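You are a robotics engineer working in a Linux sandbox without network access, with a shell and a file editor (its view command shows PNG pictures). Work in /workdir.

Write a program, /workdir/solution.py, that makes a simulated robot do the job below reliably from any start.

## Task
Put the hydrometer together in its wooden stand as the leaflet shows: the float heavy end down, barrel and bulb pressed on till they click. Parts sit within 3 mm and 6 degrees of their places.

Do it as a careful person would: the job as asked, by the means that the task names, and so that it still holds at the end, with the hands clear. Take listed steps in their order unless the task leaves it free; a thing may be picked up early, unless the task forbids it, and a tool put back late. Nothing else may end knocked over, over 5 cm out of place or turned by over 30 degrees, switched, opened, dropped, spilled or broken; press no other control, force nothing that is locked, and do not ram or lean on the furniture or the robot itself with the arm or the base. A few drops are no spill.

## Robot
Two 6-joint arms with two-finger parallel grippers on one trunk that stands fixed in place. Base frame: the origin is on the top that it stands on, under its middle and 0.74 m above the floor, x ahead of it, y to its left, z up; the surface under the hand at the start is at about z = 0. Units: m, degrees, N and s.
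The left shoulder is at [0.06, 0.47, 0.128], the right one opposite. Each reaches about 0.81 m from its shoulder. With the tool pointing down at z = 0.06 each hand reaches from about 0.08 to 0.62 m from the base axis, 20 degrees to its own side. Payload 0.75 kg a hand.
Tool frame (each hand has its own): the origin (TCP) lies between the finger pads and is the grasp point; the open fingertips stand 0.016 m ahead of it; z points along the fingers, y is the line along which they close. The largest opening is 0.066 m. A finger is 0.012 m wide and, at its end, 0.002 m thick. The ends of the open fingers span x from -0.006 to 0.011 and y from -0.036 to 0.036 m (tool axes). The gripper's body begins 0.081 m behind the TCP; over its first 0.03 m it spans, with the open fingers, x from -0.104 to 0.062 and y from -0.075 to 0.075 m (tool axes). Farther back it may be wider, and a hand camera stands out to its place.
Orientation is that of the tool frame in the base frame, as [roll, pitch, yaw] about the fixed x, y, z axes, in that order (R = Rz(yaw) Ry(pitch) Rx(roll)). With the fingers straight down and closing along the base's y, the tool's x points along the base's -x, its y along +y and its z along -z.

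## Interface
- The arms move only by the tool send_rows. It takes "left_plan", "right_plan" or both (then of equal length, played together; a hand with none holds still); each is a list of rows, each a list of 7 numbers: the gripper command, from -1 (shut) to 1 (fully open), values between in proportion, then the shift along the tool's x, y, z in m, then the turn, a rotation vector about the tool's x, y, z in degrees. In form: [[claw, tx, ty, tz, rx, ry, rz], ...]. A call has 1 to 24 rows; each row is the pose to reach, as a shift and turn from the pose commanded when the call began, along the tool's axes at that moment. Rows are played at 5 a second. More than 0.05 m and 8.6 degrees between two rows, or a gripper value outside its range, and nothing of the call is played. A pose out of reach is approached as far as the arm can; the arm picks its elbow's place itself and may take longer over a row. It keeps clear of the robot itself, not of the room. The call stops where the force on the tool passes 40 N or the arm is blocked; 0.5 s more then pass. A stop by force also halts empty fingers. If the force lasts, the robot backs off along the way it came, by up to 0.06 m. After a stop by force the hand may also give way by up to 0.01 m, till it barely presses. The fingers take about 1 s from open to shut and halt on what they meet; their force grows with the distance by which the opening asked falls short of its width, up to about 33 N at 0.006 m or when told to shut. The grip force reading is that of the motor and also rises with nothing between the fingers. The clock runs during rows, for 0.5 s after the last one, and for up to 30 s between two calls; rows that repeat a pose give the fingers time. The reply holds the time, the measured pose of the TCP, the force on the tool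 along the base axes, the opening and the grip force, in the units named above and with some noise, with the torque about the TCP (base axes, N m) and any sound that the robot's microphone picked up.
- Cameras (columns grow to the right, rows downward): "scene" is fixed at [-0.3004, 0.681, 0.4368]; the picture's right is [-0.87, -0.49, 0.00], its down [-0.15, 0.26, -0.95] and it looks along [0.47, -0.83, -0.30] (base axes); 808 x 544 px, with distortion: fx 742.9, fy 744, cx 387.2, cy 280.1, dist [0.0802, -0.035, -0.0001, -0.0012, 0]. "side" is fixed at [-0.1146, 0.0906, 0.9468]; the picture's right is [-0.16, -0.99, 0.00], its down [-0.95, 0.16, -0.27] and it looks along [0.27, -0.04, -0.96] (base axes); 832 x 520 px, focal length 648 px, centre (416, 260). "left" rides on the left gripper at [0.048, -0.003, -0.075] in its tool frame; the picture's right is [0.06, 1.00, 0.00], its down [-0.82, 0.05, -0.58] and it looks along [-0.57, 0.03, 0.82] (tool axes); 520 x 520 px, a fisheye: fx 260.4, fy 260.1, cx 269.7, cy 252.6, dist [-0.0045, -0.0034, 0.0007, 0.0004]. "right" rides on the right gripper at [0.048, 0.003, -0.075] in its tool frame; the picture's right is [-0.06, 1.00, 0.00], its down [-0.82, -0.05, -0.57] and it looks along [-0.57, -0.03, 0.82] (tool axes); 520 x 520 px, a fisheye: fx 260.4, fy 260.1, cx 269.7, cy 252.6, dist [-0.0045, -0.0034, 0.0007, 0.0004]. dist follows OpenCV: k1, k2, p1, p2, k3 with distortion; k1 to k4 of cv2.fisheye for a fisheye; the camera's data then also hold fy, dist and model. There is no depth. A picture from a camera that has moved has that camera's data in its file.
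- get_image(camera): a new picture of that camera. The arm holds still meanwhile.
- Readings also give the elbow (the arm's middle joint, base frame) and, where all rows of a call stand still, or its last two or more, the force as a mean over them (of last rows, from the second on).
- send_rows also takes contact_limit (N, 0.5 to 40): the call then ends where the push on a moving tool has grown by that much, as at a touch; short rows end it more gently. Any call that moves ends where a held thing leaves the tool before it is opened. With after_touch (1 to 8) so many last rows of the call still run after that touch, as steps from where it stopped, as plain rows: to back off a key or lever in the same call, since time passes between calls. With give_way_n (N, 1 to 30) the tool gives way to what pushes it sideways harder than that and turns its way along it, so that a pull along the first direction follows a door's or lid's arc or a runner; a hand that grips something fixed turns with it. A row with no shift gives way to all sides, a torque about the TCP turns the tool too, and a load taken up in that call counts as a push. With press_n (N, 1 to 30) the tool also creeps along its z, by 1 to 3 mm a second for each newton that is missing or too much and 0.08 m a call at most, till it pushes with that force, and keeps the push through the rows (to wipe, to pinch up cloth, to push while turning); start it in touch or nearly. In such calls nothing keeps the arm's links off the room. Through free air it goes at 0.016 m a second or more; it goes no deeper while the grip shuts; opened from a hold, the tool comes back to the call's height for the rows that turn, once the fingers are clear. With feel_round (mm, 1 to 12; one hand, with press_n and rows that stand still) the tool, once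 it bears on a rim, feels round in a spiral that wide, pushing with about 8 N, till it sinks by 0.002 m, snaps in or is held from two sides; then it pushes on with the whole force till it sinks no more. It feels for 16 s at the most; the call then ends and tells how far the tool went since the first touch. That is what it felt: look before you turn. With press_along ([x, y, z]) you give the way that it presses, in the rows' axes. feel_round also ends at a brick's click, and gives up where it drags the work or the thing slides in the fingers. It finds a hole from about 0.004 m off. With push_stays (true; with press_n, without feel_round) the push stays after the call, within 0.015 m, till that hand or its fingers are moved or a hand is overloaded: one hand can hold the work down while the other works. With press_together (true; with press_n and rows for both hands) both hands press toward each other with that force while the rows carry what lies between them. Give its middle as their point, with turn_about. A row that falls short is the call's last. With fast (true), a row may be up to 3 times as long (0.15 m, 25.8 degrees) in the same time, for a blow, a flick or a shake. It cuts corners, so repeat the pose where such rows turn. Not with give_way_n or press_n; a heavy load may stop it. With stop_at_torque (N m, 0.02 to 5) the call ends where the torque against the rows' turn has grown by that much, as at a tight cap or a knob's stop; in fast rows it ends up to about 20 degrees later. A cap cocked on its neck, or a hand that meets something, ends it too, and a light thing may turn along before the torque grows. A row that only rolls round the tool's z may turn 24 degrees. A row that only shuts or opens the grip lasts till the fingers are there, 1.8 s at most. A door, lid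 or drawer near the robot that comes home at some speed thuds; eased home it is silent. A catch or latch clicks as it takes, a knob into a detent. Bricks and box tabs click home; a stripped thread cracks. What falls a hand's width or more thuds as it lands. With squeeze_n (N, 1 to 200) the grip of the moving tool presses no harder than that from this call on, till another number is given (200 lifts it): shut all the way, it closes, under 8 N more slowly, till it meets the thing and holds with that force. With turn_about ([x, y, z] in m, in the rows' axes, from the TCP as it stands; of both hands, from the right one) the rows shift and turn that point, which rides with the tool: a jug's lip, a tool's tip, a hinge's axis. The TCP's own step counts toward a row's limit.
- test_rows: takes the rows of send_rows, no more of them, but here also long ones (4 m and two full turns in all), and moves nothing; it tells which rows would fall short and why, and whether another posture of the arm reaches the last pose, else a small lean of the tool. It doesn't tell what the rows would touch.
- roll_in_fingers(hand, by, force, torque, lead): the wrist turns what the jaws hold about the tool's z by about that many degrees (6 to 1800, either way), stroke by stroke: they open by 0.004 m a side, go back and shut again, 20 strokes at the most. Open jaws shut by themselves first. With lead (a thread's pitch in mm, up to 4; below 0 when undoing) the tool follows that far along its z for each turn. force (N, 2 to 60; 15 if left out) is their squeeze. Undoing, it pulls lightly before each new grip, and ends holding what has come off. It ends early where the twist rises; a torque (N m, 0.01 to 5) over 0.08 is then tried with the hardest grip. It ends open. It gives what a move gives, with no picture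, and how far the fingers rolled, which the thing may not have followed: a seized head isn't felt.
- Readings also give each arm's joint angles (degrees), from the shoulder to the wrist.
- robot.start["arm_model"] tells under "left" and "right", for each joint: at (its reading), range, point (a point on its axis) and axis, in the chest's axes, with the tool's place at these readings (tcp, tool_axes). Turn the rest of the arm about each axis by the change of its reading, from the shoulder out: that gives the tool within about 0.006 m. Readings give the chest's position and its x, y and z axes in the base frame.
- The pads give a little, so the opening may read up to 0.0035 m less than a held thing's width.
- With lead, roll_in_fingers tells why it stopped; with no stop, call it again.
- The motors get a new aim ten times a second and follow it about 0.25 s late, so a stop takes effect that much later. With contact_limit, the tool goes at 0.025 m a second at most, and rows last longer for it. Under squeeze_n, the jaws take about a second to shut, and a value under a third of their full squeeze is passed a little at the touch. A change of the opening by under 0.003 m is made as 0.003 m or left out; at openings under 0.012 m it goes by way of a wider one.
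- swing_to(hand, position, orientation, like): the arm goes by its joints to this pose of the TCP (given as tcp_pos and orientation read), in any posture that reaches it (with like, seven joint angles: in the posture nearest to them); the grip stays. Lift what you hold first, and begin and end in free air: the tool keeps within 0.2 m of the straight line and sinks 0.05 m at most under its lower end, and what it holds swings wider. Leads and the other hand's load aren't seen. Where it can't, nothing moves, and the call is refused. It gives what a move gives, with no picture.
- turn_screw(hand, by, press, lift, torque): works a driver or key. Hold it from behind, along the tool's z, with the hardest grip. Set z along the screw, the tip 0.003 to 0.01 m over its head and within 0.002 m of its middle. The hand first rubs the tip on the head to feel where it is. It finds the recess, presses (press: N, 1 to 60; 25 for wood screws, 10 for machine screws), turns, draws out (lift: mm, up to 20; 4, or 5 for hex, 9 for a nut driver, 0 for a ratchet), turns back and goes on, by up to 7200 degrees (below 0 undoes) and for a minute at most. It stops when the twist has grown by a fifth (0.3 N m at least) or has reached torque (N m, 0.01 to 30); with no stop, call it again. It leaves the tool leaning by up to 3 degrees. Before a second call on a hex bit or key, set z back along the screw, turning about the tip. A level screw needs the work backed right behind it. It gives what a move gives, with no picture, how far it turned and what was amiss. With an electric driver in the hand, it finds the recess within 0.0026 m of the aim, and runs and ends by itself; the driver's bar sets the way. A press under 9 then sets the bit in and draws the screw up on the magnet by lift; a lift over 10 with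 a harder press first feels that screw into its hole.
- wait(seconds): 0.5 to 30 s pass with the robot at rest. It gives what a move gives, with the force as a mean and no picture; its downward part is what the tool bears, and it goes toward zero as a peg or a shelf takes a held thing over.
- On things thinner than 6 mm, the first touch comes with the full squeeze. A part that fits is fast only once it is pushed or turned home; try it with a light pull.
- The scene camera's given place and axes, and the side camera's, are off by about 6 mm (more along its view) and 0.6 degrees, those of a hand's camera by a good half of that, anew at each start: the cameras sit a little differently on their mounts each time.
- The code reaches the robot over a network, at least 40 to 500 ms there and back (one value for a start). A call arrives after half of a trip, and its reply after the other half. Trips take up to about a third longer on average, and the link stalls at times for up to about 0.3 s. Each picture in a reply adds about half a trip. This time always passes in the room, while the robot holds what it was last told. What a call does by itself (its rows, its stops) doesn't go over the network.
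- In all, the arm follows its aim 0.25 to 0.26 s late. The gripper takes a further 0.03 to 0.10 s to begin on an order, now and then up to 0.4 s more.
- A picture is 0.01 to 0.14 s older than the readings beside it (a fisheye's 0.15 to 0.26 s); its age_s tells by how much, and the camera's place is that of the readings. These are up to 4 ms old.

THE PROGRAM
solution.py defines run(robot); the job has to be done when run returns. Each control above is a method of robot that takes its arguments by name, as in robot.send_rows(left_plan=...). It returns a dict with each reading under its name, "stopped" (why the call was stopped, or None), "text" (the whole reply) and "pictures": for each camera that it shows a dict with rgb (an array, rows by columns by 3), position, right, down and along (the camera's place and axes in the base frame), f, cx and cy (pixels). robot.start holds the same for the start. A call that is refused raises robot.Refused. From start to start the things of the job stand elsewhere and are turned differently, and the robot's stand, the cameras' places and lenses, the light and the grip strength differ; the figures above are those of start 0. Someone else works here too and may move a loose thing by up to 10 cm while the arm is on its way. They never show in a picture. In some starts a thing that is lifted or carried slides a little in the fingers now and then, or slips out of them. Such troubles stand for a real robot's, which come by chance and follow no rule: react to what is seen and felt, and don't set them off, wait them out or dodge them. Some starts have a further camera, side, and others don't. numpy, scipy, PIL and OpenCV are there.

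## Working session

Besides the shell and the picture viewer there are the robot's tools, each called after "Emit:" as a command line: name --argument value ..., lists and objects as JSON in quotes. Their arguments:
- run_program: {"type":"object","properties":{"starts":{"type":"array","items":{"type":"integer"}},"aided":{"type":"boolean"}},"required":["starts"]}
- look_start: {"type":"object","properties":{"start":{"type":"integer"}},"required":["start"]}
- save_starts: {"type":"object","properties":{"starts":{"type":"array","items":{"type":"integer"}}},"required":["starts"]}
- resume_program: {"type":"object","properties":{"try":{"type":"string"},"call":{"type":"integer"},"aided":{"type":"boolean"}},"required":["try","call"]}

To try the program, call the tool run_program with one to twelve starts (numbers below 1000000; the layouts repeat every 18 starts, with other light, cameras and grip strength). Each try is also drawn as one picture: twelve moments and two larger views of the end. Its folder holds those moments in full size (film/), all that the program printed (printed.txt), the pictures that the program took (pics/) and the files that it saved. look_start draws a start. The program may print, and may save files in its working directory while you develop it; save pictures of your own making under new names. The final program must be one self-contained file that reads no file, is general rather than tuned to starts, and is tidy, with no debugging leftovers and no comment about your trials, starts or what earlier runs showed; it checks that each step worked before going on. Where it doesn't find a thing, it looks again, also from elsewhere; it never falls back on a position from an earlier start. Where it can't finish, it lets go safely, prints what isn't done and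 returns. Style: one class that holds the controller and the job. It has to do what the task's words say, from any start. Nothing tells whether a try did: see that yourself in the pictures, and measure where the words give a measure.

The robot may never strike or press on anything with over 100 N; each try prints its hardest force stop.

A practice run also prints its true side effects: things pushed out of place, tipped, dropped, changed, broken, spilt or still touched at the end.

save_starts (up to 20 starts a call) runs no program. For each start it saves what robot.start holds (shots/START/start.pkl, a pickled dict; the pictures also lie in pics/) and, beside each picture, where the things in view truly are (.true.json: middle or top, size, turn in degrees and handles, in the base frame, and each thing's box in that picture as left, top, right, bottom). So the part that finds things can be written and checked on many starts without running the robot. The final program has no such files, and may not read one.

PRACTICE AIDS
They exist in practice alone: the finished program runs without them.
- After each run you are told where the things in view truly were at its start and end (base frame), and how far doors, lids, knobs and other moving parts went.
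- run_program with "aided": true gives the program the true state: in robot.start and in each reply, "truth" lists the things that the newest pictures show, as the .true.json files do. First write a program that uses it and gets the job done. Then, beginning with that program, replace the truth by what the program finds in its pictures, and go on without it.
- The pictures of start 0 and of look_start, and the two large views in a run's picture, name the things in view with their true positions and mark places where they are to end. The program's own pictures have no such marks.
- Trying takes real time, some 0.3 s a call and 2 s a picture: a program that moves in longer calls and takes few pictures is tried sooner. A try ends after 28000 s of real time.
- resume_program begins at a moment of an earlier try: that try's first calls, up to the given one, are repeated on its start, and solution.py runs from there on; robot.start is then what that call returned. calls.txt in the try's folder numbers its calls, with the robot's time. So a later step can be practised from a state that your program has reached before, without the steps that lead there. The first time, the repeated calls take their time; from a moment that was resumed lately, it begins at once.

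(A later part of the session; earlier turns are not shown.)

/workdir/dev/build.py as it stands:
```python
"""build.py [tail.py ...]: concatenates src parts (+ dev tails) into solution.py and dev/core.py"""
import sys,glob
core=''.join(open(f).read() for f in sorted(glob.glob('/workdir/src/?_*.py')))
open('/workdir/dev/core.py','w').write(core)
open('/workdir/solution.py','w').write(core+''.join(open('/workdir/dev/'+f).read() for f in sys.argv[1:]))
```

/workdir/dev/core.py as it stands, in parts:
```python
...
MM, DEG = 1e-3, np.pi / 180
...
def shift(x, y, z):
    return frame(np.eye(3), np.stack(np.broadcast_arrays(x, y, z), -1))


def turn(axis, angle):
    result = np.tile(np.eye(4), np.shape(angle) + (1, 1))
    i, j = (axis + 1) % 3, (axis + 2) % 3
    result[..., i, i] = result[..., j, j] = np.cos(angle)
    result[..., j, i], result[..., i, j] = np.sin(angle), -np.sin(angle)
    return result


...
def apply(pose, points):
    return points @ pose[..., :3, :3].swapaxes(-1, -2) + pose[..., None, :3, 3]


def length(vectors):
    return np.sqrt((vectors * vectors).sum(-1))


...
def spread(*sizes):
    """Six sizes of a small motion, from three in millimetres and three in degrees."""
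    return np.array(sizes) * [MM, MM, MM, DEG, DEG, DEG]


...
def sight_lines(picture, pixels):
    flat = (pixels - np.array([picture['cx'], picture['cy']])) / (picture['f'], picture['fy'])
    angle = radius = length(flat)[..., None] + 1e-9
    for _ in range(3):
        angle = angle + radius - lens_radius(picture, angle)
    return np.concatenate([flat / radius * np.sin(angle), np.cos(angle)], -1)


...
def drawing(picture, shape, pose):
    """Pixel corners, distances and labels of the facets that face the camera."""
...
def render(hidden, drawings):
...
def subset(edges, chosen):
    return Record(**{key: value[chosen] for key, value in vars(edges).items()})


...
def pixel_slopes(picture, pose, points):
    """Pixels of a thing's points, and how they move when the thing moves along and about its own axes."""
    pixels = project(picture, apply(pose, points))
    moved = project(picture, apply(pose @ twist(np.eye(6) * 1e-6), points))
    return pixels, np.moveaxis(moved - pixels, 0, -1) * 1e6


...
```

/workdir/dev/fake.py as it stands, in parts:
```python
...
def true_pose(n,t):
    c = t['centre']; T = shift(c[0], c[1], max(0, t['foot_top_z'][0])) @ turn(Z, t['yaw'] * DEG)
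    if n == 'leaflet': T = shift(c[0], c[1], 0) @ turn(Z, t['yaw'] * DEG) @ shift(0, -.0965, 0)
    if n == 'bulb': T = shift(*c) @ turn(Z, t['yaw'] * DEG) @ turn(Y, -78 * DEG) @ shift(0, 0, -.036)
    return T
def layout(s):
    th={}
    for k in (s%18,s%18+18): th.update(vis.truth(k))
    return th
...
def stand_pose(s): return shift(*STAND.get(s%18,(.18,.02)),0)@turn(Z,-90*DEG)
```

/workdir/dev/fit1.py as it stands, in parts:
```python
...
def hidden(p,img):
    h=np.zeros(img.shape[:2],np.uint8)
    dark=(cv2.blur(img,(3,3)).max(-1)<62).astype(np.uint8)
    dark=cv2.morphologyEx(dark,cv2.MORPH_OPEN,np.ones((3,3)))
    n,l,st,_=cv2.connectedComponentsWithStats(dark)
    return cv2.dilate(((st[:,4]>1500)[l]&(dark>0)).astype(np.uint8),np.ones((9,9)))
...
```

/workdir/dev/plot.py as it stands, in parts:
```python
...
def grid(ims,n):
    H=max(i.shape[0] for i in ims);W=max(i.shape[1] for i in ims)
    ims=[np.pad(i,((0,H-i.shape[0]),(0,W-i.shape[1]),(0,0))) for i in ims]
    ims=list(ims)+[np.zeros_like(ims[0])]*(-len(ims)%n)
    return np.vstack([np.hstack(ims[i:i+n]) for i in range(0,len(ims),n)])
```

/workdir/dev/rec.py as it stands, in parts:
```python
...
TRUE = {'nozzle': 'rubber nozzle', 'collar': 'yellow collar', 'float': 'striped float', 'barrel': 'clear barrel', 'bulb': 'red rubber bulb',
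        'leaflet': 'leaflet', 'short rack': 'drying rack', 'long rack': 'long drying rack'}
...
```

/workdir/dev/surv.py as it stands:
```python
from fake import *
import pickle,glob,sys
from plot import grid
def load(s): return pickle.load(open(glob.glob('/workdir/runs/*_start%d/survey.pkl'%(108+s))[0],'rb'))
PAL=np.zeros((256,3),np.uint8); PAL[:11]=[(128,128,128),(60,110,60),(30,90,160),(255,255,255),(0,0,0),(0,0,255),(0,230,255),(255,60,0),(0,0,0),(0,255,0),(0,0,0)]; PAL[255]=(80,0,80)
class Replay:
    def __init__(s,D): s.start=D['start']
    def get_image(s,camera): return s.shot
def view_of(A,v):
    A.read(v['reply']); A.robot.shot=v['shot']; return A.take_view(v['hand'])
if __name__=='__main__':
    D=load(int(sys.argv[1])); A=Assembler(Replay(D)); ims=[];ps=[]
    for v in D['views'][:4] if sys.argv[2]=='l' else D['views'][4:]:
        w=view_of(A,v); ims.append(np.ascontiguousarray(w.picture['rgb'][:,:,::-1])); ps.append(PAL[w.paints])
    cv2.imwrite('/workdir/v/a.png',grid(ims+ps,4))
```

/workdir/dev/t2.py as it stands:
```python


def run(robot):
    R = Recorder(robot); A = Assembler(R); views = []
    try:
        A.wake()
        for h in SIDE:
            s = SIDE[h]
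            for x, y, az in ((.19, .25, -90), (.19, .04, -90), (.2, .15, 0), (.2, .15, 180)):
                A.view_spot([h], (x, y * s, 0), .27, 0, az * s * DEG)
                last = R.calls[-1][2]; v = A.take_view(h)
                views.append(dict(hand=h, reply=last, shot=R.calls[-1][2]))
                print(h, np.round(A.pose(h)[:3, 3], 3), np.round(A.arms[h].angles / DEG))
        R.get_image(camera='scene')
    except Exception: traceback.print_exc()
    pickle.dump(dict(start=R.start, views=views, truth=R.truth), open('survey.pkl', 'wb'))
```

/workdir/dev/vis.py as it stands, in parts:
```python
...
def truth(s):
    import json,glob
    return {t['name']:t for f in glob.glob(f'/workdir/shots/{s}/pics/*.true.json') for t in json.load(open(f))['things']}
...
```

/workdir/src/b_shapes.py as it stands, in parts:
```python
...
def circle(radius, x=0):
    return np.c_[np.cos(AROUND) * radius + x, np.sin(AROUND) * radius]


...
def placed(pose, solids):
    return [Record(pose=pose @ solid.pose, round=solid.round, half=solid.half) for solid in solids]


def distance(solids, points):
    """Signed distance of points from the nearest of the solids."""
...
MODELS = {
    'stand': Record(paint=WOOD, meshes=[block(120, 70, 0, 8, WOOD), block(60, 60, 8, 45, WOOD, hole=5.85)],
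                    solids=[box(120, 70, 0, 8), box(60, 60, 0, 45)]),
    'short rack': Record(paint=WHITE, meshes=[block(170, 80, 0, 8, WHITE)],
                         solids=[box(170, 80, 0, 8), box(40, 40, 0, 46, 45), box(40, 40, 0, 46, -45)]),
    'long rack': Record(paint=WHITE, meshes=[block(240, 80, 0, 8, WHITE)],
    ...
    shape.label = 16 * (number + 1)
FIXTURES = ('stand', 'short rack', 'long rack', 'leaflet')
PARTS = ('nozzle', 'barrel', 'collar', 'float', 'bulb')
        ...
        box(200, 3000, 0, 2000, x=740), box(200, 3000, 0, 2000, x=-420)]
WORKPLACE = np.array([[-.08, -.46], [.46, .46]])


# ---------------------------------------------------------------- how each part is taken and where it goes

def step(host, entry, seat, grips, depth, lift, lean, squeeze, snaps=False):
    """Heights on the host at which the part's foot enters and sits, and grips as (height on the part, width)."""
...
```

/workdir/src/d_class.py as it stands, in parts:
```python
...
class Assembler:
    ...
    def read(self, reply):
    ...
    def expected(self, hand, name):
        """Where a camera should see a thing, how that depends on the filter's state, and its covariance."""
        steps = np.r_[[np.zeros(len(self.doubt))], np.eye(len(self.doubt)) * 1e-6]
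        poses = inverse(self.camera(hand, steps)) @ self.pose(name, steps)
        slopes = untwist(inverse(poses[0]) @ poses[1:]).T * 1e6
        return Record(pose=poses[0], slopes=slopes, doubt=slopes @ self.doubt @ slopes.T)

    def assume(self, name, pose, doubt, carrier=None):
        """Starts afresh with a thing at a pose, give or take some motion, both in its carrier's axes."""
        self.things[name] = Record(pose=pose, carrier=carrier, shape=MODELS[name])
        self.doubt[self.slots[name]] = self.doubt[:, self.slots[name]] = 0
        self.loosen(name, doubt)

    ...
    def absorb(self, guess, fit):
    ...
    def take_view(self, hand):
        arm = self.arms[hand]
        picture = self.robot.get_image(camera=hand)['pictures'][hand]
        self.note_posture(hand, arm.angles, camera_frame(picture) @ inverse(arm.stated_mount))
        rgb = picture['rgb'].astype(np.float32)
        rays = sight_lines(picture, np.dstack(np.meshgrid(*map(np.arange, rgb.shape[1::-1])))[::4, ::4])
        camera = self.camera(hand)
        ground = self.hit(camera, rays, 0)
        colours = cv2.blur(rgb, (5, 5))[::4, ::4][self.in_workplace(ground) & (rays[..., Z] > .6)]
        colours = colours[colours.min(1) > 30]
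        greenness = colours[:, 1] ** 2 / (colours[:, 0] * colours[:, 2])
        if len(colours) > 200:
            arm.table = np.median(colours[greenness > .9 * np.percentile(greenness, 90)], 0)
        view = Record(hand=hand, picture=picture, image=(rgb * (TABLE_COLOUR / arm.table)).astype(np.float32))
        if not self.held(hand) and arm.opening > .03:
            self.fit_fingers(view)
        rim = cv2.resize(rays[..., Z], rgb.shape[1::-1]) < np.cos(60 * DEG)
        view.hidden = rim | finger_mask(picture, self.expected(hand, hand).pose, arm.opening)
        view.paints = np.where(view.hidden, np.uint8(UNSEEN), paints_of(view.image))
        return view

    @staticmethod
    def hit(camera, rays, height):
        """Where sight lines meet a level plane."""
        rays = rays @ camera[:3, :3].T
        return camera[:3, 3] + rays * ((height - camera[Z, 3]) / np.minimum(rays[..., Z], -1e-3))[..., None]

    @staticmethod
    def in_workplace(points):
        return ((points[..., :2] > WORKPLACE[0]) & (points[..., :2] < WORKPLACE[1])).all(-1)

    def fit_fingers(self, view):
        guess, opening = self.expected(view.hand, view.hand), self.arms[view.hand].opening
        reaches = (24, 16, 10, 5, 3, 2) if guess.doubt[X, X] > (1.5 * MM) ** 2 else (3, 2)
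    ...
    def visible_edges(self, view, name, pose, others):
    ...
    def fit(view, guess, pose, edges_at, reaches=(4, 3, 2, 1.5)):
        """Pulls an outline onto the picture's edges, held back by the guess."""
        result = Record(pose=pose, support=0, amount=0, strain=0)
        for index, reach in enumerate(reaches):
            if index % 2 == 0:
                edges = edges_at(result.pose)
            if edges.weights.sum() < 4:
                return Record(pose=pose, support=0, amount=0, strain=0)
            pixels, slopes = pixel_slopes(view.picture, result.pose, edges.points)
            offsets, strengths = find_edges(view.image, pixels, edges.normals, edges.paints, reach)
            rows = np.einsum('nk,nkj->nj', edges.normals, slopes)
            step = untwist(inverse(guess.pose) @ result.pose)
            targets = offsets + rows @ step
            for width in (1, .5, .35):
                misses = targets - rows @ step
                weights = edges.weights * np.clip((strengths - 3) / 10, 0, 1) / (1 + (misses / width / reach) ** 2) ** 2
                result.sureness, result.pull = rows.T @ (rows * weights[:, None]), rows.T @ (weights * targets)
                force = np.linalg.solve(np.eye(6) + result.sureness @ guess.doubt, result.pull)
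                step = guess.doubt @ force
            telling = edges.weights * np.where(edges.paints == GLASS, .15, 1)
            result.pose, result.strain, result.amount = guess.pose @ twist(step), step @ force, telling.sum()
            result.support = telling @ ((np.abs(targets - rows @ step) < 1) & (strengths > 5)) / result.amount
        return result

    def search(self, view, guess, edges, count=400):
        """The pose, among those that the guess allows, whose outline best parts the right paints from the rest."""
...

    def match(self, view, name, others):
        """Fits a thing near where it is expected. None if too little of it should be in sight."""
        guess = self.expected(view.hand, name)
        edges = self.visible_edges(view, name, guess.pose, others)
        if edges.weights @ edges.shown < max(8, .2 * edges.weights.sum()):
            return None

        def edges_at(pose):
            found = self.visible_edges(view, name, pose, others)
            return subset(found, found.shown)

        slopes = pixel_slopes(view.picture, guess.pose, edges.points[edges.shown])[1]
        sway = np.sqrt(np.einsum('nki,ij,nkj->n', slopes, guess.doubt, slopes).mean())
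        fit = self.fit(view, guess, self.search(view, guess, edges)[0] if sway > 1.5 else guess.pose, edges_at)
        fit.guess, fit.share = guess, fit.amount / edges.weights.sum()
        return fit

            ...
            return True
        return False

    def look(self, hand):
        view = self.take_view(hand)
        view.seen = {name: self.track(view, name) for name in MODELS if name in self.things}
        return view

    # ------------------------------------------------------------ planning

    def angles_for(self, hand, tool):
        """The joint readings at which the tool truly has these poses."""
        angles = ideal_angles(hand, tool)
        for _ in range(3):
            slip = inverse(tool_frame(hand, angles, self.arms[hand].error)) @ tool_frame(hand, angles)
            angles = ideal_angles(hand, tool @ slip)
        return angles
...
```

View /workdir/v/a.png

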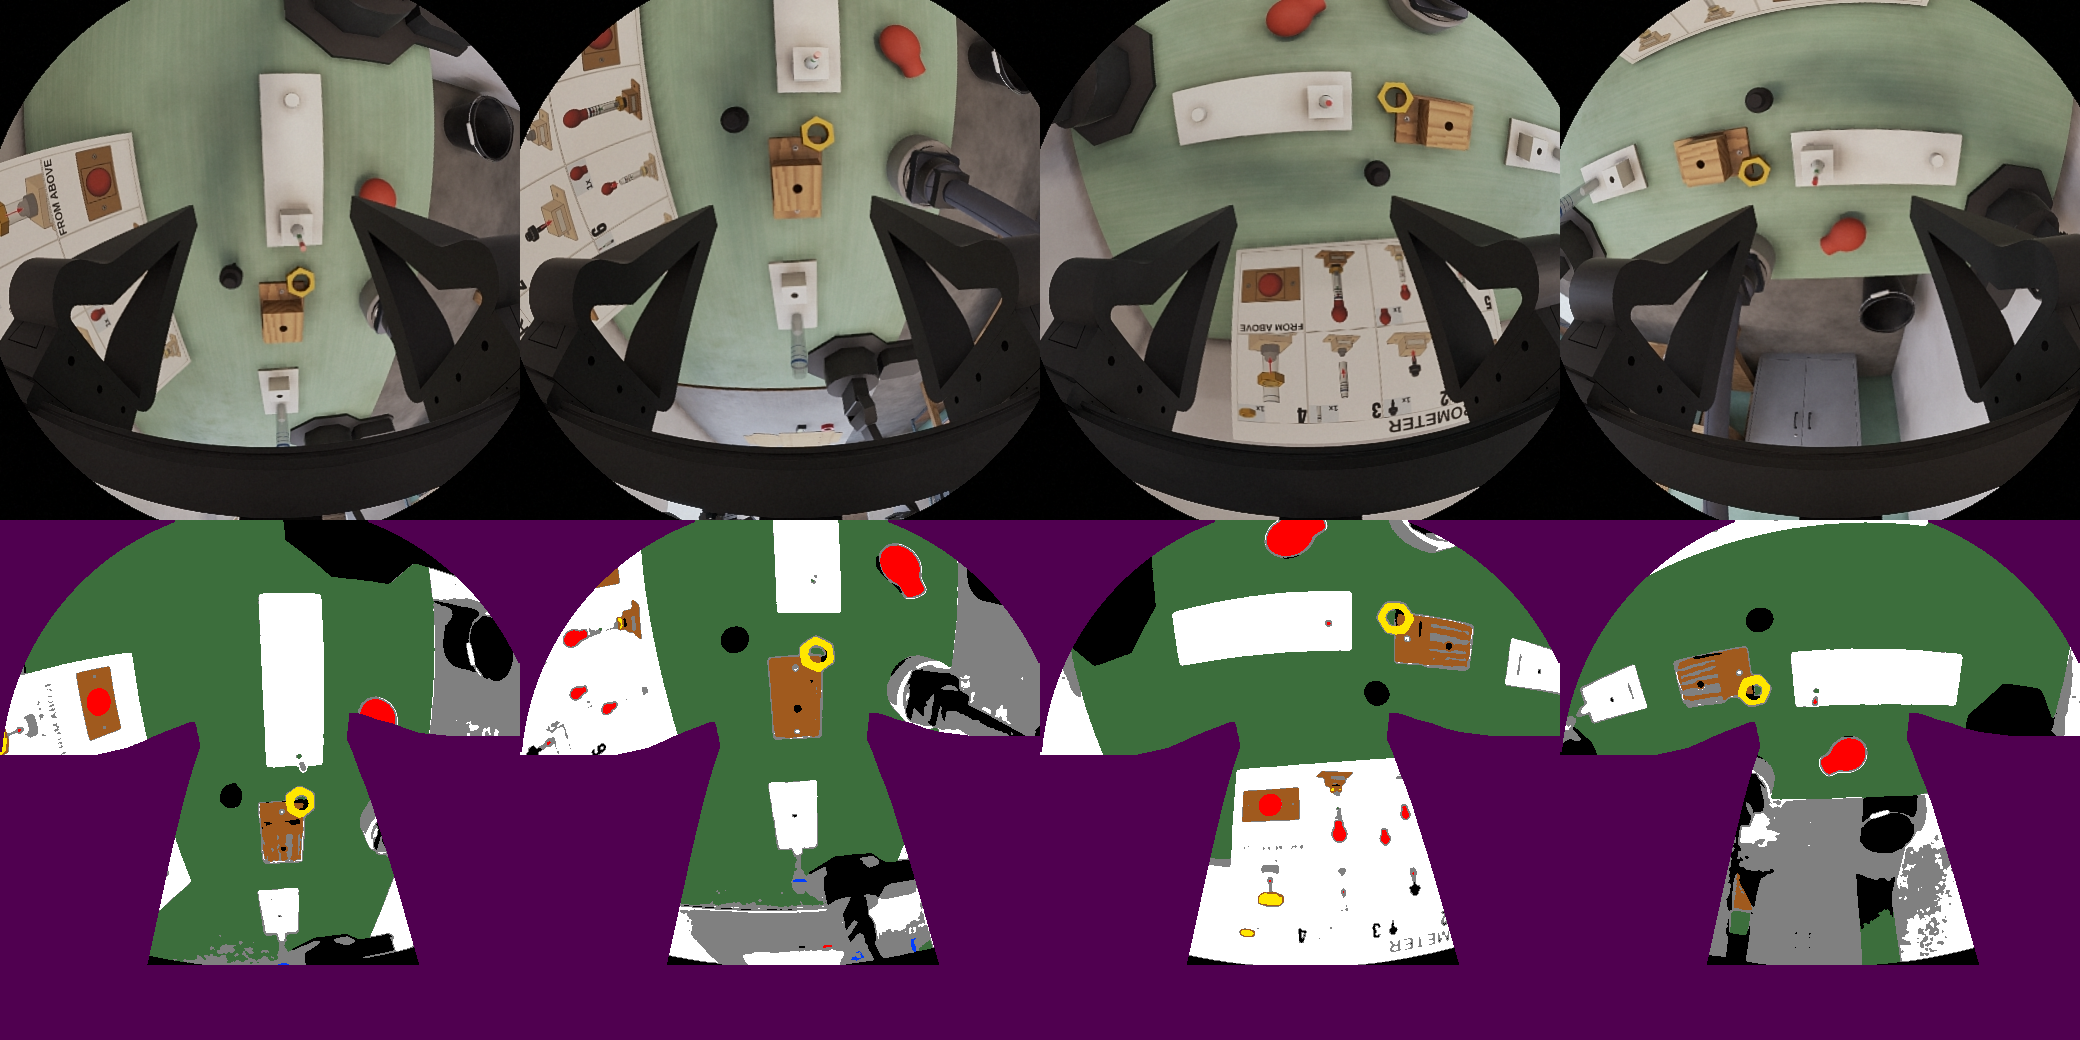

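```bash
cd /workdir
python - <<'E'
import re
p='/workdir/src/b_shapes.py'; s=open(p).read()
s=s.replace('''FIXTURES = ('stand', 'short rack', 'long rack', 'leaflet')''','''FIXTURES = ('leaflet', 'stand', 'short rack', 'long rack')''')
s=s.replace('''

# ---------------------------------------------------------------- how each part is taken''','''

# ---------------------------------------------------------------- how each thing may be found lying about

def rest(tilt=0, height=0, turns=1, period=360, wobble=0, spin=0):
    """An attitude on a level surface, and the headings at which to try it."""
    pose = shift(0, 0, height * MM) @ turn(Y, tilt * DEG) @ turn(Z, spin * DEG)
    return Record(poses=turn(Z, np.arange(turns) * period / turns * DEG) @ pose, wobble=wobble)


def sign(mark, area, *rests):
    """The middle and the area (mm, square mm) of the patch of paint that gives a thing away."""
    return Record(mark=np.array([mark]) * MM, area=area * MM ** 2, rests=rests)


SIGNS = {
    'leaflet': sign((0, 50, 0), 30000, rest(turns=12)),
    'stand': sign((0, 0, 22), 9000, rest(turns=6, period=180)),
    'short rack': sign((0, 0, 12), 14000, rest(turns=6, period=180)),
    'long rack': sign((0, 0, 10), 19000, rest(turns=6, period=180)),
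    'nozzle': sign((0, 0, 40), 900, rest(wobble=1), rest(69, 2.3, 10, wobble=8), rest(95, 20, 10, wobble=10)),
    'barrel': sign((0, 0, 110), 130, rest(wobble=1.5), rest(90, 13.4, 12, wobble=1.5)),
    'collar': sign((0, 0, 7), 1000, rest(0, 0, 2, 60, 1), rest(17, 6.5, 6, wobble=7), rest(17, 6.5, 6, wobble=7, spin=30)),
    'float': sign((0, 0, 89), 40, rest(wobble=2), rest(90, 7, 12, wobble=3)),
    'bulb': sign((0, 0, 40), 2500, rest(78, 15.5, 10, wobble=3), rest(wobble=1)),
}


# ---------------------------------------------------------------- how each part is taken''')
s=s.replace("WORKPLACE = np.array([[-.08, -.46], [.46, .46]])","WORKPLACE = np.array([[-.07, -.46], [.48, .46]])")
# leaflet first in MODELS order
open(p,'w').write(s)

p='/workdir/src/d_class.py'; s=open(p).read()
a=s.index("    def match(self, view, name, others):"); b=s.index("    # ------------------------------------------------------------ planning")
s=s[:a]+'''    def match(self, view, name, others, guess, reaches=(4, 3, 2, 1.5)):
        """Fits a thing near a guess. None if too little of it should be in sight."""
        edges = self.visible_edges(view, name, guess.pose, others)
        if edges.weights @ edges.shown < max(8, .2 * edges.weights.sum()):
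            return None

        def edges_at(pose):
            found = self.visible_edges(view, name, pose, others)
            return subset(found, found.shown)

        slopes = pixel_slopes(view.picture, guess.pose, edges.points[edges.shown])[1]
        sway = np.sqrt(np.einsum('nki,ij,nkj->n', slopes, guess.doubt, slopes).mean())
        return self.fit(view, guess, self.search(view, guess, edges)[0] if sway > 1.5 else guess.pose, edges_at, reaches)

    def track(self, view, name):
        """True if the thing is seen where it is expected, False if it is missed there, None if that is hidden."""
        thing, guess, others = self.things[name], self.expected(view.hand, name), self.others(view, name)
        fits = []
        for thing.shape in thing.shapes:
            fits.append(self.match(view, name, others, guess))
        if None in fits:
            return None
        fit, thing.shape = max(zip(fits, thing.shapes), key=lambda pair: pair[0].support)
        self.last = fit
        if fit.support > .5 and fit.strain < 40:
            self.absorb(guess, fit)
            return True
        return False

    def patches(self, view, name):
        """Sight lines to the patches of a thing's paint that have about its size, the likeliest first."""
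        sign, camera = SIGNS[name], self.camera(view.hand)
        mask = np.uint8((view.paints == MODELS[name].paint) & view.inside)
        groups = cv2.connectedComponents(cv2.dilate(mask, np.ones((5, 5))))[1]
        rows, columns = np.nonzero(mask)
        counts, *sums = (np.bincount(groups[rows, columns], weights, 1) for weights in (None, columns, rows))
        rays = sight_lines(view.picture, np.transpose(sums)[counts > 0] / counts[counts > 0, None])
        reaches = length(self.hit(camera, rays, sign.mark[0, Z]) - camera[:3, 3])
        misfits = np.abs(np.log(counts[counts > 0] * (reaches / view.picture['f']) ** 2 / sign.area))
        return [rays[index] for index in np.argsort(misfits)[:8] if misfits[index] < (2.5 if sign.area < 2e-4 else 1.3)]

    def suppose(self, view, name, pose, wobble):
        """Enters a thing at a trial pose. The guess is pinned to the sight line through its patch."""
        sign = SIGNS[name]
        self.assume(name, pose, spread(80, 80, 0 if name in FIXTURES else 1.5 + wobble / 5, wobble, wobble, 15))
        guess = self.expected(view.hand, name)
        slopes = pixel_slopes(view.picture, guess.pose, sign.mark)[1][0]
        leeway = view.picture['f'] * (.25 * np.sqrt(sign.area) + 2 * MM) / length(apply(guess.pose, sign.mark)[0])
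        shared = guess.doubt @ slopes.T
        guess.doubt = guess.doubt - shared @ np.linalg.solve(slopes @ shared + np.eye(2) * leeway ** 2, shared.T)
        return guess

    def trial_poses(self, view, name):
        sign, camera = SIGNS[name], self.camera(view.hand)
        plates = [solid for other in FIXTURES[1:] if other in self.things and name in PARTS
                  for solid in placed(self.pose(other), MODELS[other].solids)]
        for ray in self.patches(view, name):
            for rest in sign.rests:
                for pose in rest.poses:
                    for floor in (8 * MM, 0):
                        mark = apply(pose, sign.mark)[0]
                        trial = shift(*self.hit(camera, ray, floor + mark[Z]) - mark) @ pose
                        if not floor or rest.wobble < 5 and distance(plates, np.r_[trial[:2, 3], 4 * MM]) < 0:
                            yield trial, rest.wobble
                            break

    def detect(self, view, name):
        """Looks for a thing anywhere in the picture. If it is not there, what was believed before stands."""
        before = dict(self.things), self.doubt.copy()
        others, trials, best = self.others(view, name), [], Record(merit=.6)
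        for pose, wobble in self.trial_poses(view, name):
            guess = self.suppose(view, name, pose, wobble)
            edges = self.visible_edges(view, name, guess.pose, others)
            if edges.shown.any():
                trials.append((self.search(view, guess, edges, 150)[1] - .01 * wobble, pose, wobble))
        for score, pose, wobble in sorted(trials, key=lambda trial: -trial[0])[:5]:
            fit = self.match(view, name, others, self.suppose(view, name, pose, wobble), (6, 4, 3, 2, 1.5, 1.5))
            if fit is None or fit.strain > 25:
                continue
            shape = MODELS[name]
            edges = self.visible_edges(view, name, fit.pose, others)
            body = view.paints[render(view.hidden, others + [drawing(view.picture, shape, fit.pose)]) == shape.label + shape.paint]
            fit.share, fit.filled = edges.weights @ edges.shown / edges.weights.sum(), (body == shape.paint).sum() / (len(body) + 1)
            fit.merit, fit.trial, fit.score = fit.support - .006 * wobble - .002 * fit.strain, (pose, wobble), score
            self.trace(view, name, fit)
            if fit.merit > best.merit and fit.share > (.25 if name == 'leaflet' else .65) and fit.filled > .25:
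                best = fit
        self.things, self.doubt = before
        if 'trial' in vars(best):
            self.suppose(view, name, *best.trial)
            self.absorb(self.expected(view.hand, name), best)
        return 'trial' in vars(best)

    def trace(self, *a):
        pass

    def look(self, hand, wanted=()):
        """Takes a picture and tracks all that is known. Wanted things that are not where they were are sought."""
        view, seen = self.take_view(hand), {}
        for name in (*FIXTURES, *PARTS):
            seen[name] = self.track(view, name) if name in self.things else False
            if seen[name] is False and name in wanted:
                seen[name] = self.detect(view, name)
        view.seen = seen
        return view

'''+s[b:]
s=s.replace("self.things[name] = Record(pose=pose, carrier=carrier, shape=MODELS[name])","self.things[name] = Record(pose=pose, carrier=carrier, shape=MODELS[name], shapes=[MODELS[name]])")
s=s.replace('''        colours = cv2.blur(rgb, (5, 5))[::4, ::4][self.in_workplace(ground) & (rays[..., Z] > .6)]''','''        inside = ((ground[..., :2] > WORKPLACE[0]) & (ground[..., :2] < WORKPLACE[1])).all(-1)
        colours = cv2.blur(rgb, (5, 5))[::4, ::4][inside & (rays[..., Z] > .6)]''')
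s=s.replace('''        view.paints = np.where(view.hidden''','''        view.inside = cv2.resize(np.uint8(inside), rgb.shape[1::-1]) > 0
        view.paints = np.where(view.hidden''')
s=s.replace('''    @staticmethod
    def in_workplace(points):
        return ((points[..., :2] > WORKPLACE[0]) & (points[..., :2] < WORKPLACE[1])).all(-1)

''','')
s=s.replace("result.support = telling @ ((np.abs(targets - rows @ step) < 1) & (strengths > 5)) / result.amount","result.support = telling @ ((strengths > 5) / (1 + np.abs(targets - rows @ step) ** 3)) / result.amount")
open(p,'w').write(s)
E
cat > dev/det1.py <<'E'
from surv import *
import time
def overlay(A,v,seen):
    im=cv2.resize((255*(v.picture['rgb'][:,:,::-1]/255.)**.7).astype(np.uint8),None,fx=2,fy=2,interpolation=cv2.INTER_CUBIC)
    for n in A.things:
        e=A.visible_edges(v,n,A.expected(v.hand,n).pose,A.others(v,n))
        for u in e.pixels[e.shown]: cv2.circle(im,tuple(int(a*16) for a in (u+.5)*2-.5),16,(255,0,255) if seen[n] else (0,0,255),-1,shift=4)
    return im
MID=dict(nozzle=.0295,barrel=.0675,collar=.007,float=.0475,bulb=.036)
def err(A,n,s,truth,T=None):
    T=A.pose(n) if T is None else T
    if n=='stand': return (T[:3,3]-stand_pose(s)[:3,3])/MM
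    t=truth.get(TRUE[n]) or layout(s).get(TRUE[n])
    if t is None: return np.full(3,np.nan)
    if n in MID: return (apply(T,np.array([[0,0,MID[n]]]))[0]-t['centre'])/MM
    return (T[:3,3]-true_pose(n,t)[:3,3])/MM
def survey(s,order=(0,1,2,3,4,5,6,7),verbose=0,log=None):
    D=load(s); A=Assembler(Replay(D)); ims=[]; out=[]
    def trace(view,n,f):
        e=err(A,n,s,D['truth'],A.camera(view.hand)@f.pose)
        if log is not None: log.append((n,length(e),f.support,f.merit,f.share,f.filled,f.strain,f.amount,f.score,s,k))
        if verbose: print('    %s err %s sup %.2f share %.2f fill %.2f strain %.0f amt %.0f score %.2f wob %s'%(n,e.round(),f.support,f.share,f.filled,f.strain,f.amount,f.score,f.trial[1]))
    A.trace=trace
    for k in order:
        v=D['views'][k]; A.read(v['reply']); A.robot.shot=v['shot']; t=time.process_time(); old=dict(A.things)
        w=A.look(v['hand'],list(MODELS))
        out.append(' '.join(n[:3]+('-' if not x else '+' if old.get(n) is A.things[n] else '*') for n,x in w.seen.items() if x is not None and n in A.things)+' (%.0fs)'%(time.process_time()-t))
        if verbose: print(k,out[-1]); ims.append(cv2.resize(overlay(A,w,w.seen)[:900],None,fx=.5,fy=.5,interpolation=cv2.INTER_AREA) if verbose==1 else overlay(A,w,w.seen)[:900])
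    if verbose: cv2.imwrite('/workdir/v/a.png',grid(ims,4 if verbose==1 else 2))
    return A,D,out
if __name__=='__main__':
    if sys.argv[1]=='v':
        A,D,out=survey(int(sys.argv[2]),verbose=1)
    else:
        log=[]
        for s in range(int(sys.argv[1]),18,2):
            A,D,out=survey(s,log=log); base=err(A,'stand',s,D['truth']) if 'stand' in A.things else 0
            print(s,'|'.join(o for o in out)); print('   ',np.round(base),' '.join('%s%s'%(n[:3],(err(A,n,s,D['truth'])-base).round().astype(int)) if n in A.things else n.upper()+' MISSING' for n in MODELS if n!='stand'),'coltilt %.0f/%s'%(np.degrees(np.arccos(A.pose('collar')[2,2])) if 'collar' in A.things else -1,D['truth'][TRUE['collar']]['tilt']),flush=True)
            A.trace=None; pickle.dump((A.things,A.arms,A.doubt),open('/workdir/v/state%d.pkl'%s,'wb'))
        pickle.dump(log,open('/workdir/v/log%s.pkl'%sys.argv[1],'wb'))
E
python dev/build.py rec.py t2.py; cd dev; export OMP_NUM_THREADS=1 OPENBLAS_NUM_THREADS=1; python det1.py v 1
```

```text
    leaflet err [-137.  345.    2.] sup 0.33 share 0.33 fill 0.13 strain 6 amt 151 score 0.51 wob 0
    leaflet err [-112.  228.    3.] sup 0.04 share 0.44 fill 0.15 strain 11 amt 191 score 0.42 wob 0
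    leaflet err [-144.  -25.   -2.] sup 0.22 share 0.47 fill 0.23 strain 6 amt 120 score 0.40 wob 0
    leaflet err [-223.  400.   -1.] sup 0.38 share 0.27 fill 0.17 strain 7 amt 119 score 0.40 wob 0
    leaflet err [-219.  352.   -0.] sup 0.33 share 0.30 fill 0.16 strain 1 amt 136 score 0.38 wob 0
    stand err [16.  9. -8.] sup 0.85 share 0.97 fill 0.90 strain 1 amt 127 score 0.83 wob 0
    stand err [16.  9. -8.] sup 0.85 share 0.96 fill 0.90 strain 6 amt 127 score 0.70 wob 0
    stand err [17.  9. -9.] sup 0.85 share 0.96 fill 0.90 strain 5 amt 125 score 0.43 wob 0
    stand err [14. 56. -6.] sup 0.20 share 0.77 fill 0.48 strain 1 amt 113 score 0.37 wob 0
    stand err [16. 12. -4.] sup 0.33 share 0.79 fill 0.51 strain 4 amt 107 score 0.32 wob 0
    short rack err [1. 4. 3.] sup 0.96 share 1.00 fill 0.97 strain 1 amt 125 score 1.00 wob 0
    short rack err [ -16. -423.   -1.] sup 0.78 share 1.00 fill 0.96 strain 4 amt 61 score 0.90 wob 0
    short rack err [ -15. -491.   -1.] sup 0.74 share 1.00 fill 0.93 strain 6 amt 53 score 0.87 wob 0
    short rack err [1. 4. 3.] sup 0.96 share 1.00 fill 0.97 strain 4 amt 125 score 0.78 wob 0
    short rack err [ -16. -423.   -1.] sup 0.78 share 1.00 fill 0.96 strain 0 amt 61 score 0.78 wob 0
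    long rack err [10.  1.  0.] sup 0.97 share 1.00 fill 0.95 strain 1 amt 70 score 1.00 wob 0
    long rack err [10.  1.  0.] sup 0.98 share 1.00 fill 0.95 strain 4 amt 70 score 1.00 wob 0
    long rack err [10.  1.  0.] sup 0.97 share 1.00 fill 0.95 strain 5 amt 70 score 0.92 wob 0
    long rack err [-240.  -63.    0.] sup 0.74 share 0.57 fill 0.98 strain 5 amt 36 score 0.91 wob 0
    long rack err [-240.  -64.    0.] sup 0.75 share 0.57 fill 0.97 strain 0 amt 35 score 0.87 wob 0
    nozzle err [ 6. -1. -1.] sup 0.95 share 0.57 fill 0.75 strain 0 amt 27 score 0.99 wob 1
    nozzle err [ 16. -33. -16.] sup 0.68 share 0.61 fill 0.86 strain 0 amt 26 score 0.90 wob 8
    nozzle err [  9. -12. -10.] sup 0.86 share 0.62 fill 0.84 strain 0 amt 28 score 0.90 wob 10
    nozzle err [-238.   27.  -18.] sup 0.55 share 0.34 fill 0.82 strain 0 amt 15 score 0.90 wob 8
    nozzle err [  7. -32. -16.] sup 0.75 share 0.62 fill 0.82 strain 0 amt 27 score 0.89 wob 8
    collar err [ 5. -2. -0.] sup 0.93 share 0.46 fill 0.88 strain 0 amt 21 score 0.90 wob 7
    collar err [ 5. -3. -0.] sup 0.74 share 0.46 fill 0.87 strain 0 amt 20 score 0.88 wob 7
    collar err [ 6. -1.  0.] sup 0.85 share 0.52 fill 0.90 strain 1 amt 22 score 0.85 wob 7
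    collar err [ 7. -2.  0.] sup 0.65 share 0.43 fill 0.86 strain 1 amt 22 score 0.73 wob 7
    collar err [ 5. -5. -6.] sup 0.61 share 0.62 fill 0.85 strain 0 amt 28 score 0.67 wob 1
    float err [235. -35.  -8.] sup 0.31 share 0.72 fill 0.95 strain 0 amt 9 score 0.41 wob 2
    float err [ 336. -144.  -49.] sup 0.04 share 0.92 fill 0.94 strain 0 amt 9 score 0.33 wob 3
    bulb err [ 7. -5. -2.] sup 0.87 share 0.99 fill 0.78 strain 2 amt 34 score 0.92 wob 3
    bulb err [ 11. -15.  -0.] sup 0.59 share 0.69 fill 0.81 strain 1 amt 29 score 0.89 wob 3
    bulb err [ 7. -8. -5.] sup 0.92 share 0.98 fill 0.81 strain 12 amt 33 score 0.85 wob 3
    bulb err [ 7. -3. -2.] sup 0.84 share 0.99 fill 0.77 strain 1 amt 34 score 0.84 wob 3
    bulb err [ 7. -4. -0.] sup 0.37 share 0.90 fill 0.80 strain 0 amt 33 score 0.82 wob 3
0 sta* sho* lon* bul* (4s)
    leaflet err [ 6. 96.  0.] sup 0.48 share 0.20 fill 0.87 strain 3 amt 66 score 0.69 wob 0
    leaflet err [147. 109.   3.] sup 0.42 share 0.52 fill 0.93 strain 4 amt 130 score 0.40 wob 0
    leaflet err [-175. -149.   -0.] sup 0.12 share 0.40 fill 0.33 strain 0 amt 110 score 0.34 wob 0
    leaflet err [-174.  -58.   -0.] sup 0.10 share 0.48 fill 0.17 strain 6 amt 171 score 0.33 wob 0
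    nozzle err [ 4. -2. -1.] sup 0.94 share 0.56 fill 0.83 strain 0 amt 33 score 0.99 wob 1
    nozzle err [ 11. -21. -14.] sup 0.71 share 0.60 fill 0.88 strain 0 amt 33 score 0.90 wob 8
    nozzle err [  5. -20. -12.] sup 0.74 share 0.61 fill 0.85 strain 2 amt 34 score 0.75 wob 8
    nozzle err [ 14. -18. -12.] sup 0.74 share 0.61 fill 0.86 strain 1 amt 33 score 0.75 wob 8
    nozzle err [  3.  -3. -12.] sup 0.54 share 0.64 fill 0.77 strain 0 amt 33 score 0.73 wob 10
    collar err [ 4. -2. -1.] sup 0.81 share 0.84 fill 0.93 strain 0 amt 48 score 0.91 wob 7
    collar err [ 4. -2. -0.] sup 0.71 share 0.85 fill 0.92 strain 2 amt 48 score 0.88 wob 7
    collar err [ 4. -2. -0.] sup 0.80 share 0.85 fill 0.93 strain 4 amt 48 score 0.88 wob 7
    collar err [ 4. -3. -6.] sup 0.51 share 0.96 fill 0.92 strain 0 amt 54 score 0.87 wob 1
    collar err [ 4. -2. -0.] sup 0.79 share 0.84 fill 0.93 strain 2 amt 48 score 0.86 wob 7
    float err [ -25. -121.  -49.] sup 0.41 share 0.71 fill 0.27 strain 0 amt 8 score 0.50 wob 3
    float err [316.  41. -49.] sup 0.29 share 0.91 fill 0.38 strain 0 amt 11 score 0.47 wob 3
    float err [353. 104. -49.] sup 0.31 share 0.84 fill 0.54 strain 0 amt 11 score 0.44 wob 3
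    float err [297. 119. -49.] sup 0.34 share 0.83 fill 0.56 strain 0 amt 10 score 0.44 wob 3
    float err [  2. -26. -40.] sup 0.88 share 0.84 fill 0.22 strain 3 amt 11 score 0.44 wob 3
1 sta+ sho+ lon+ col* bul+ (2s)
    leaflet err [-114.  -64.    0.] sup 0.07 share 0.50 fill 0.32 strain 5 amt 139 score 0.67 wob 0
    leaflet err [-170. -177.   -0.] sup 0.27 share 0.24 fill 0.62 strain 1 amt 56 score 0.53 wob 0
    leaflet err [-147.  348.   -0.] sup 0.04 share 0.23 fill 0.16 strain 4 amt 104 score 0.44 wob 0
    nozzle err [ 2. -5. -1.] sup 0.92 share 0.61 fill 0.80 strain 0 amt 33 score 0.99 wob 1
    nozzle err [-232.   84.   -0.] sup 0.58 share 0.25 fill 0.82 strain 2 amt 15 score 0.91 wob 1
    nozzle err [-235.   61.  -12.] sup 0.60 share 0.35 fill 0.87 strain 1 amt 20 score 0.88 wob 10
    nozzle err [ 11. -28. -14.] sup 0.69 share 0.58 fill 0.89 strain 0 amt 29 score 0.87 wob 8
    nozzle err [-242.   61.  -11.] sup 0.68 share 0.24 fill 0.86 strain 1 amt 14 score 0.86 wob 10
    float err [  24. -140.  -49.] sup 0.33 share 0.76 fill 0.29 strain 0 amt 8 score 0.54 wob 3
    float err [-16. -67. -49.] sup 0.33 share 0.63 fill 0.27 strain 0 amt 10 score 0.47 wob 3
    float err [  4. -55. -41.] sup 0.55 share 0.64 fill 0.20 strain 0 amt 9 score 0.35 wob 3
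2 sta+ sho+ lon+ col+ (2s)
    leaflet err [-169. -132.   -0.] sup 0.36 share 0.16 fill 0.34 strain 0 amt 40 score 0.65 wob 0
    leaflet err [-169. -208.   -0.] sup 0.33 share 0.19 fill 0.47 strain 6 amt 41 score 0.47 wob 0
    nozzle err [ 1. -5. -1.] sup 0.94 share 0.60 fill 0.80 strain 0 amt 33 score 0.99 wob 1
    nozzle err [  3. -28. -15.] sup 0.69 share 0.61 fill 0.88 strain 1 amt 30 score 0.87 wob 8
    nozzle err [  1. -17. -16.] sup 0.70 share 0.62 fill 0.85 strain 2 amt 32 score 0.85 wob 10
    nozzle err [ -3. -27. -15.] sup 0.68 share 0.61 fill 0.86 strain 1 amt 32 score 0.84 wob 8
    nozzle err [  1. -13. -13.] sup 0.65 share 0.63 fill 0.82 strain 2 amt 33 score 0.82 wob 10
3 sta+ sho+ lon+ col+ bul+ (2s)
    leaflet err [-274. -148.    1.] sup 0.06 share 0.36 fill 0.22 strain 1 amt 163 score 0.42 wob 0
    leaflet err [-169. -179.   -1.] sup 0.37 share 0.26 fill 0.21 strain 5 amt 121 score 0.41 wob 0
    leaflet err [-170. -218.   -2.] sup 0.41 share 0.22 fill 0.22 strain 3 amt 98 score 0.38 wob 0
    leaflet err [-131.  433.    6.] sup 0.32 share 0.32 fill 0.33 strain 5 amt 49 score 0.36 wob 0
    leaflet err [-96. 389.   6.] sup 0.03 share 0.39 fill 0.27 strain 4 amt 61 score 0.32 wob 0
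    nozzle err [ 1. -2. -1.] sup 0.97 share 0.57 fill 0.84 strain 0 amt 32 score 0.99 wob 1
    nozzle err [  8.  18. -16.] sup 0.65 share 0.60 fill 0.89 strain 0 amt 32 score 0.89 wob 8
    nozzle err [ 12.  13. -13.] sup 0.66 share 0.61 fill 0.88 strain 1 amt 33 score 0.82 wob 8
    nozzle err [  2.  16. -13.] sup 0.66 share 0.61 fill 0.87 strain 1 amt 33 score 0.79 wob 8
    nozzle err [  1.  -3. -11.] sup 0.53 share 0.57 fill 0.77 strain 0 amt 34 score 0.65 wob 10
4 sta+ sho+ lon+ col+ bul+ (1s)
    leaflet err [ 4. 33.  0.] sup 0.07 share 0.24 fill 0.67 strain 0 amt 84 score 1.00 wob 0
    leaflet err [31.  0.  0.] sup 0.18 share 0.18 fill 0.90 strain 1 amt 58 score 0.96 wob 0
    leaflet err [-255. -107.    1.] sup 0.17 share 0.24 fill 0.40 strain 0 amt 77 score 0.36 wob 0
    nozzle err [ 0. -3. -1.] sup 1.00 share 0.48 fill 0.93 strain 0 amt 29 score 0.99 wob 1
    nozzle err [ 13.   4. -11.] sup 0.64 share 0.58 fill 0.85 strain 2 amt 36 score 0.70 wob 8
    nozzle err [ 15.  -8. -14.] sup 0.48 share 0.59 fill 0.79 strain 1 amt 37 score 0.67 wob 8
    nozzle err [ 13.  -1. -10.] sup 0.67 share 0.56 fill 0.87 strain 3 amt 37 score 0.65 wob 8
    nozzle err [ -7.   5. -12.] sup 0.25 share 0.67 fill 0.74 strain 0 amt 42 score 0.58 wob 10
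    barrel err [ 1.  2. -1.] sup 0.89 share 0.55 fill 0.37 strain 3 amt 19 score 0.77 wob 1.5
    barrel err [  2. 178. -63.] sup 0.35 share 0.46 fill 0.43 strain 4 amt 13 score 0.75 wob 1.5
    barrel err [-15. 194. -63.] sup 0.20 share 0.45 fill 0.04 strain 1 amt 12 score 0.65 wob 1.5
    barrel err [ 20. 179. -63.] sup 0.31 share 0.49 fill 0.19 strain 1 amt 10 score 0.55 wob 1.5
    barrel err [  9.  87. -54.] sup 0.32 share 0.45 fill 0.28 strain 2 amt 10 score 0.52 wob 1.5
    float err [330.  92. -49.] sup 0.31 share 0.93 fill 0.44 strain 0 amt 14 score 0.45 wob 3
    float err [247. 110.  -9.] sup 0.55 share 0.70 fill 0.57 strain 0 amt 11 score 0.43 wob 2
    float err [275. 150. -49.] sup 0.27 share 0.87 fill 0.69 strain 0 amt 12 score 0.40 wob 3
    float err [268. 116. -49.] sup 0.59 share 0.76 fill 0.65 strain 1 amt 11 score 0.37 wob 3
    float err [347. 110. -49.] sup 0.29 share 0.76 fill 0.67 strain 0 amt 12 score 0.37 wob 3
5 sta+ sho+ lon+ col+ bul+ (2s)
    leaflet err [  8. -98.   1.] sup 0.95 share 0.35 fill 0.87 strain 1 amt 103 score 0.94 wob 0
    leaflet err [ 35. -77.   1.] sup 0.28 share 0.48 fill 0.87 strain 1 amt 132 score 0.78 wob 0
    leaflet err [  3. -11.   1.] sup 0.71 share 0.49 fill 0.88 strain 6 amt 143 score 0.54 wob 0
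    leaflet err [-146.  405.   -0.] sup 0.30 share 0.16 fill 0.87 strain 4 amt 25 score 0.50 wob 0
    nozzle err [-0. -2. -1.] sup 0.96 share 0.50 fill 0.86 strain 0 amt 29 score 0.99 wob 1
    nozzle err [ 13.   2. -11.] sup 0.67 share 0.59 fill 0.85 strain 3 amt 36 score 0.77 wob 8
    nozzle err [ 16.  -4. -14.] sup 0.43 share 0.63 fill 0.75 strain 1 amt 35 score 0.74 wob 8
    nozzle err [ 11.   8. -11.] sup 0.73 share 0.60 fill 0.88 strain 2 amt 35 score 0.74 wob 8
    nozzle err [  9.  10. -12.] sup 0.68 share 0.61 fill 0.87 strain 3 amt 36 score 0.74 wob 8
    float err [357. 148. -49.] sup 0.63 share 0.71 fill 0.65 strain 0 amt 9 score 0.54 wob 3
6 lea* sta+ sho+ lon+ col+ flo* bul+ (2s)
    nozzle err [-0. -2. -1.] sup 1.00 share 0.48 fill 0.85 strain 0 amt 29 score 0.99 wob 1
    nozzle err [-313.   65.  -21.] sup 0.33 share 0.64 fill 0.87 strain 7 amt 26 score 0.75 wob 8
    nozzle err [-289.   59.  -15.] sup 0.41 share 0.66 fill 0.84 strain 4 amt 29 score 0.75 wob 8
    nozzle err [  2.  13. -11.] sup 0.65 share 0.57 fill 0.82 strain 2 amt 36 score 0.74 wob 8
    nozzle err [ -2.  12. -10.] sup 0.67 share 0.58 fill 0.83 strain 3 amt 37 score 0.72 wob 8
7 sta+ sho+ lon+ col+ bul+ (1s)
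```

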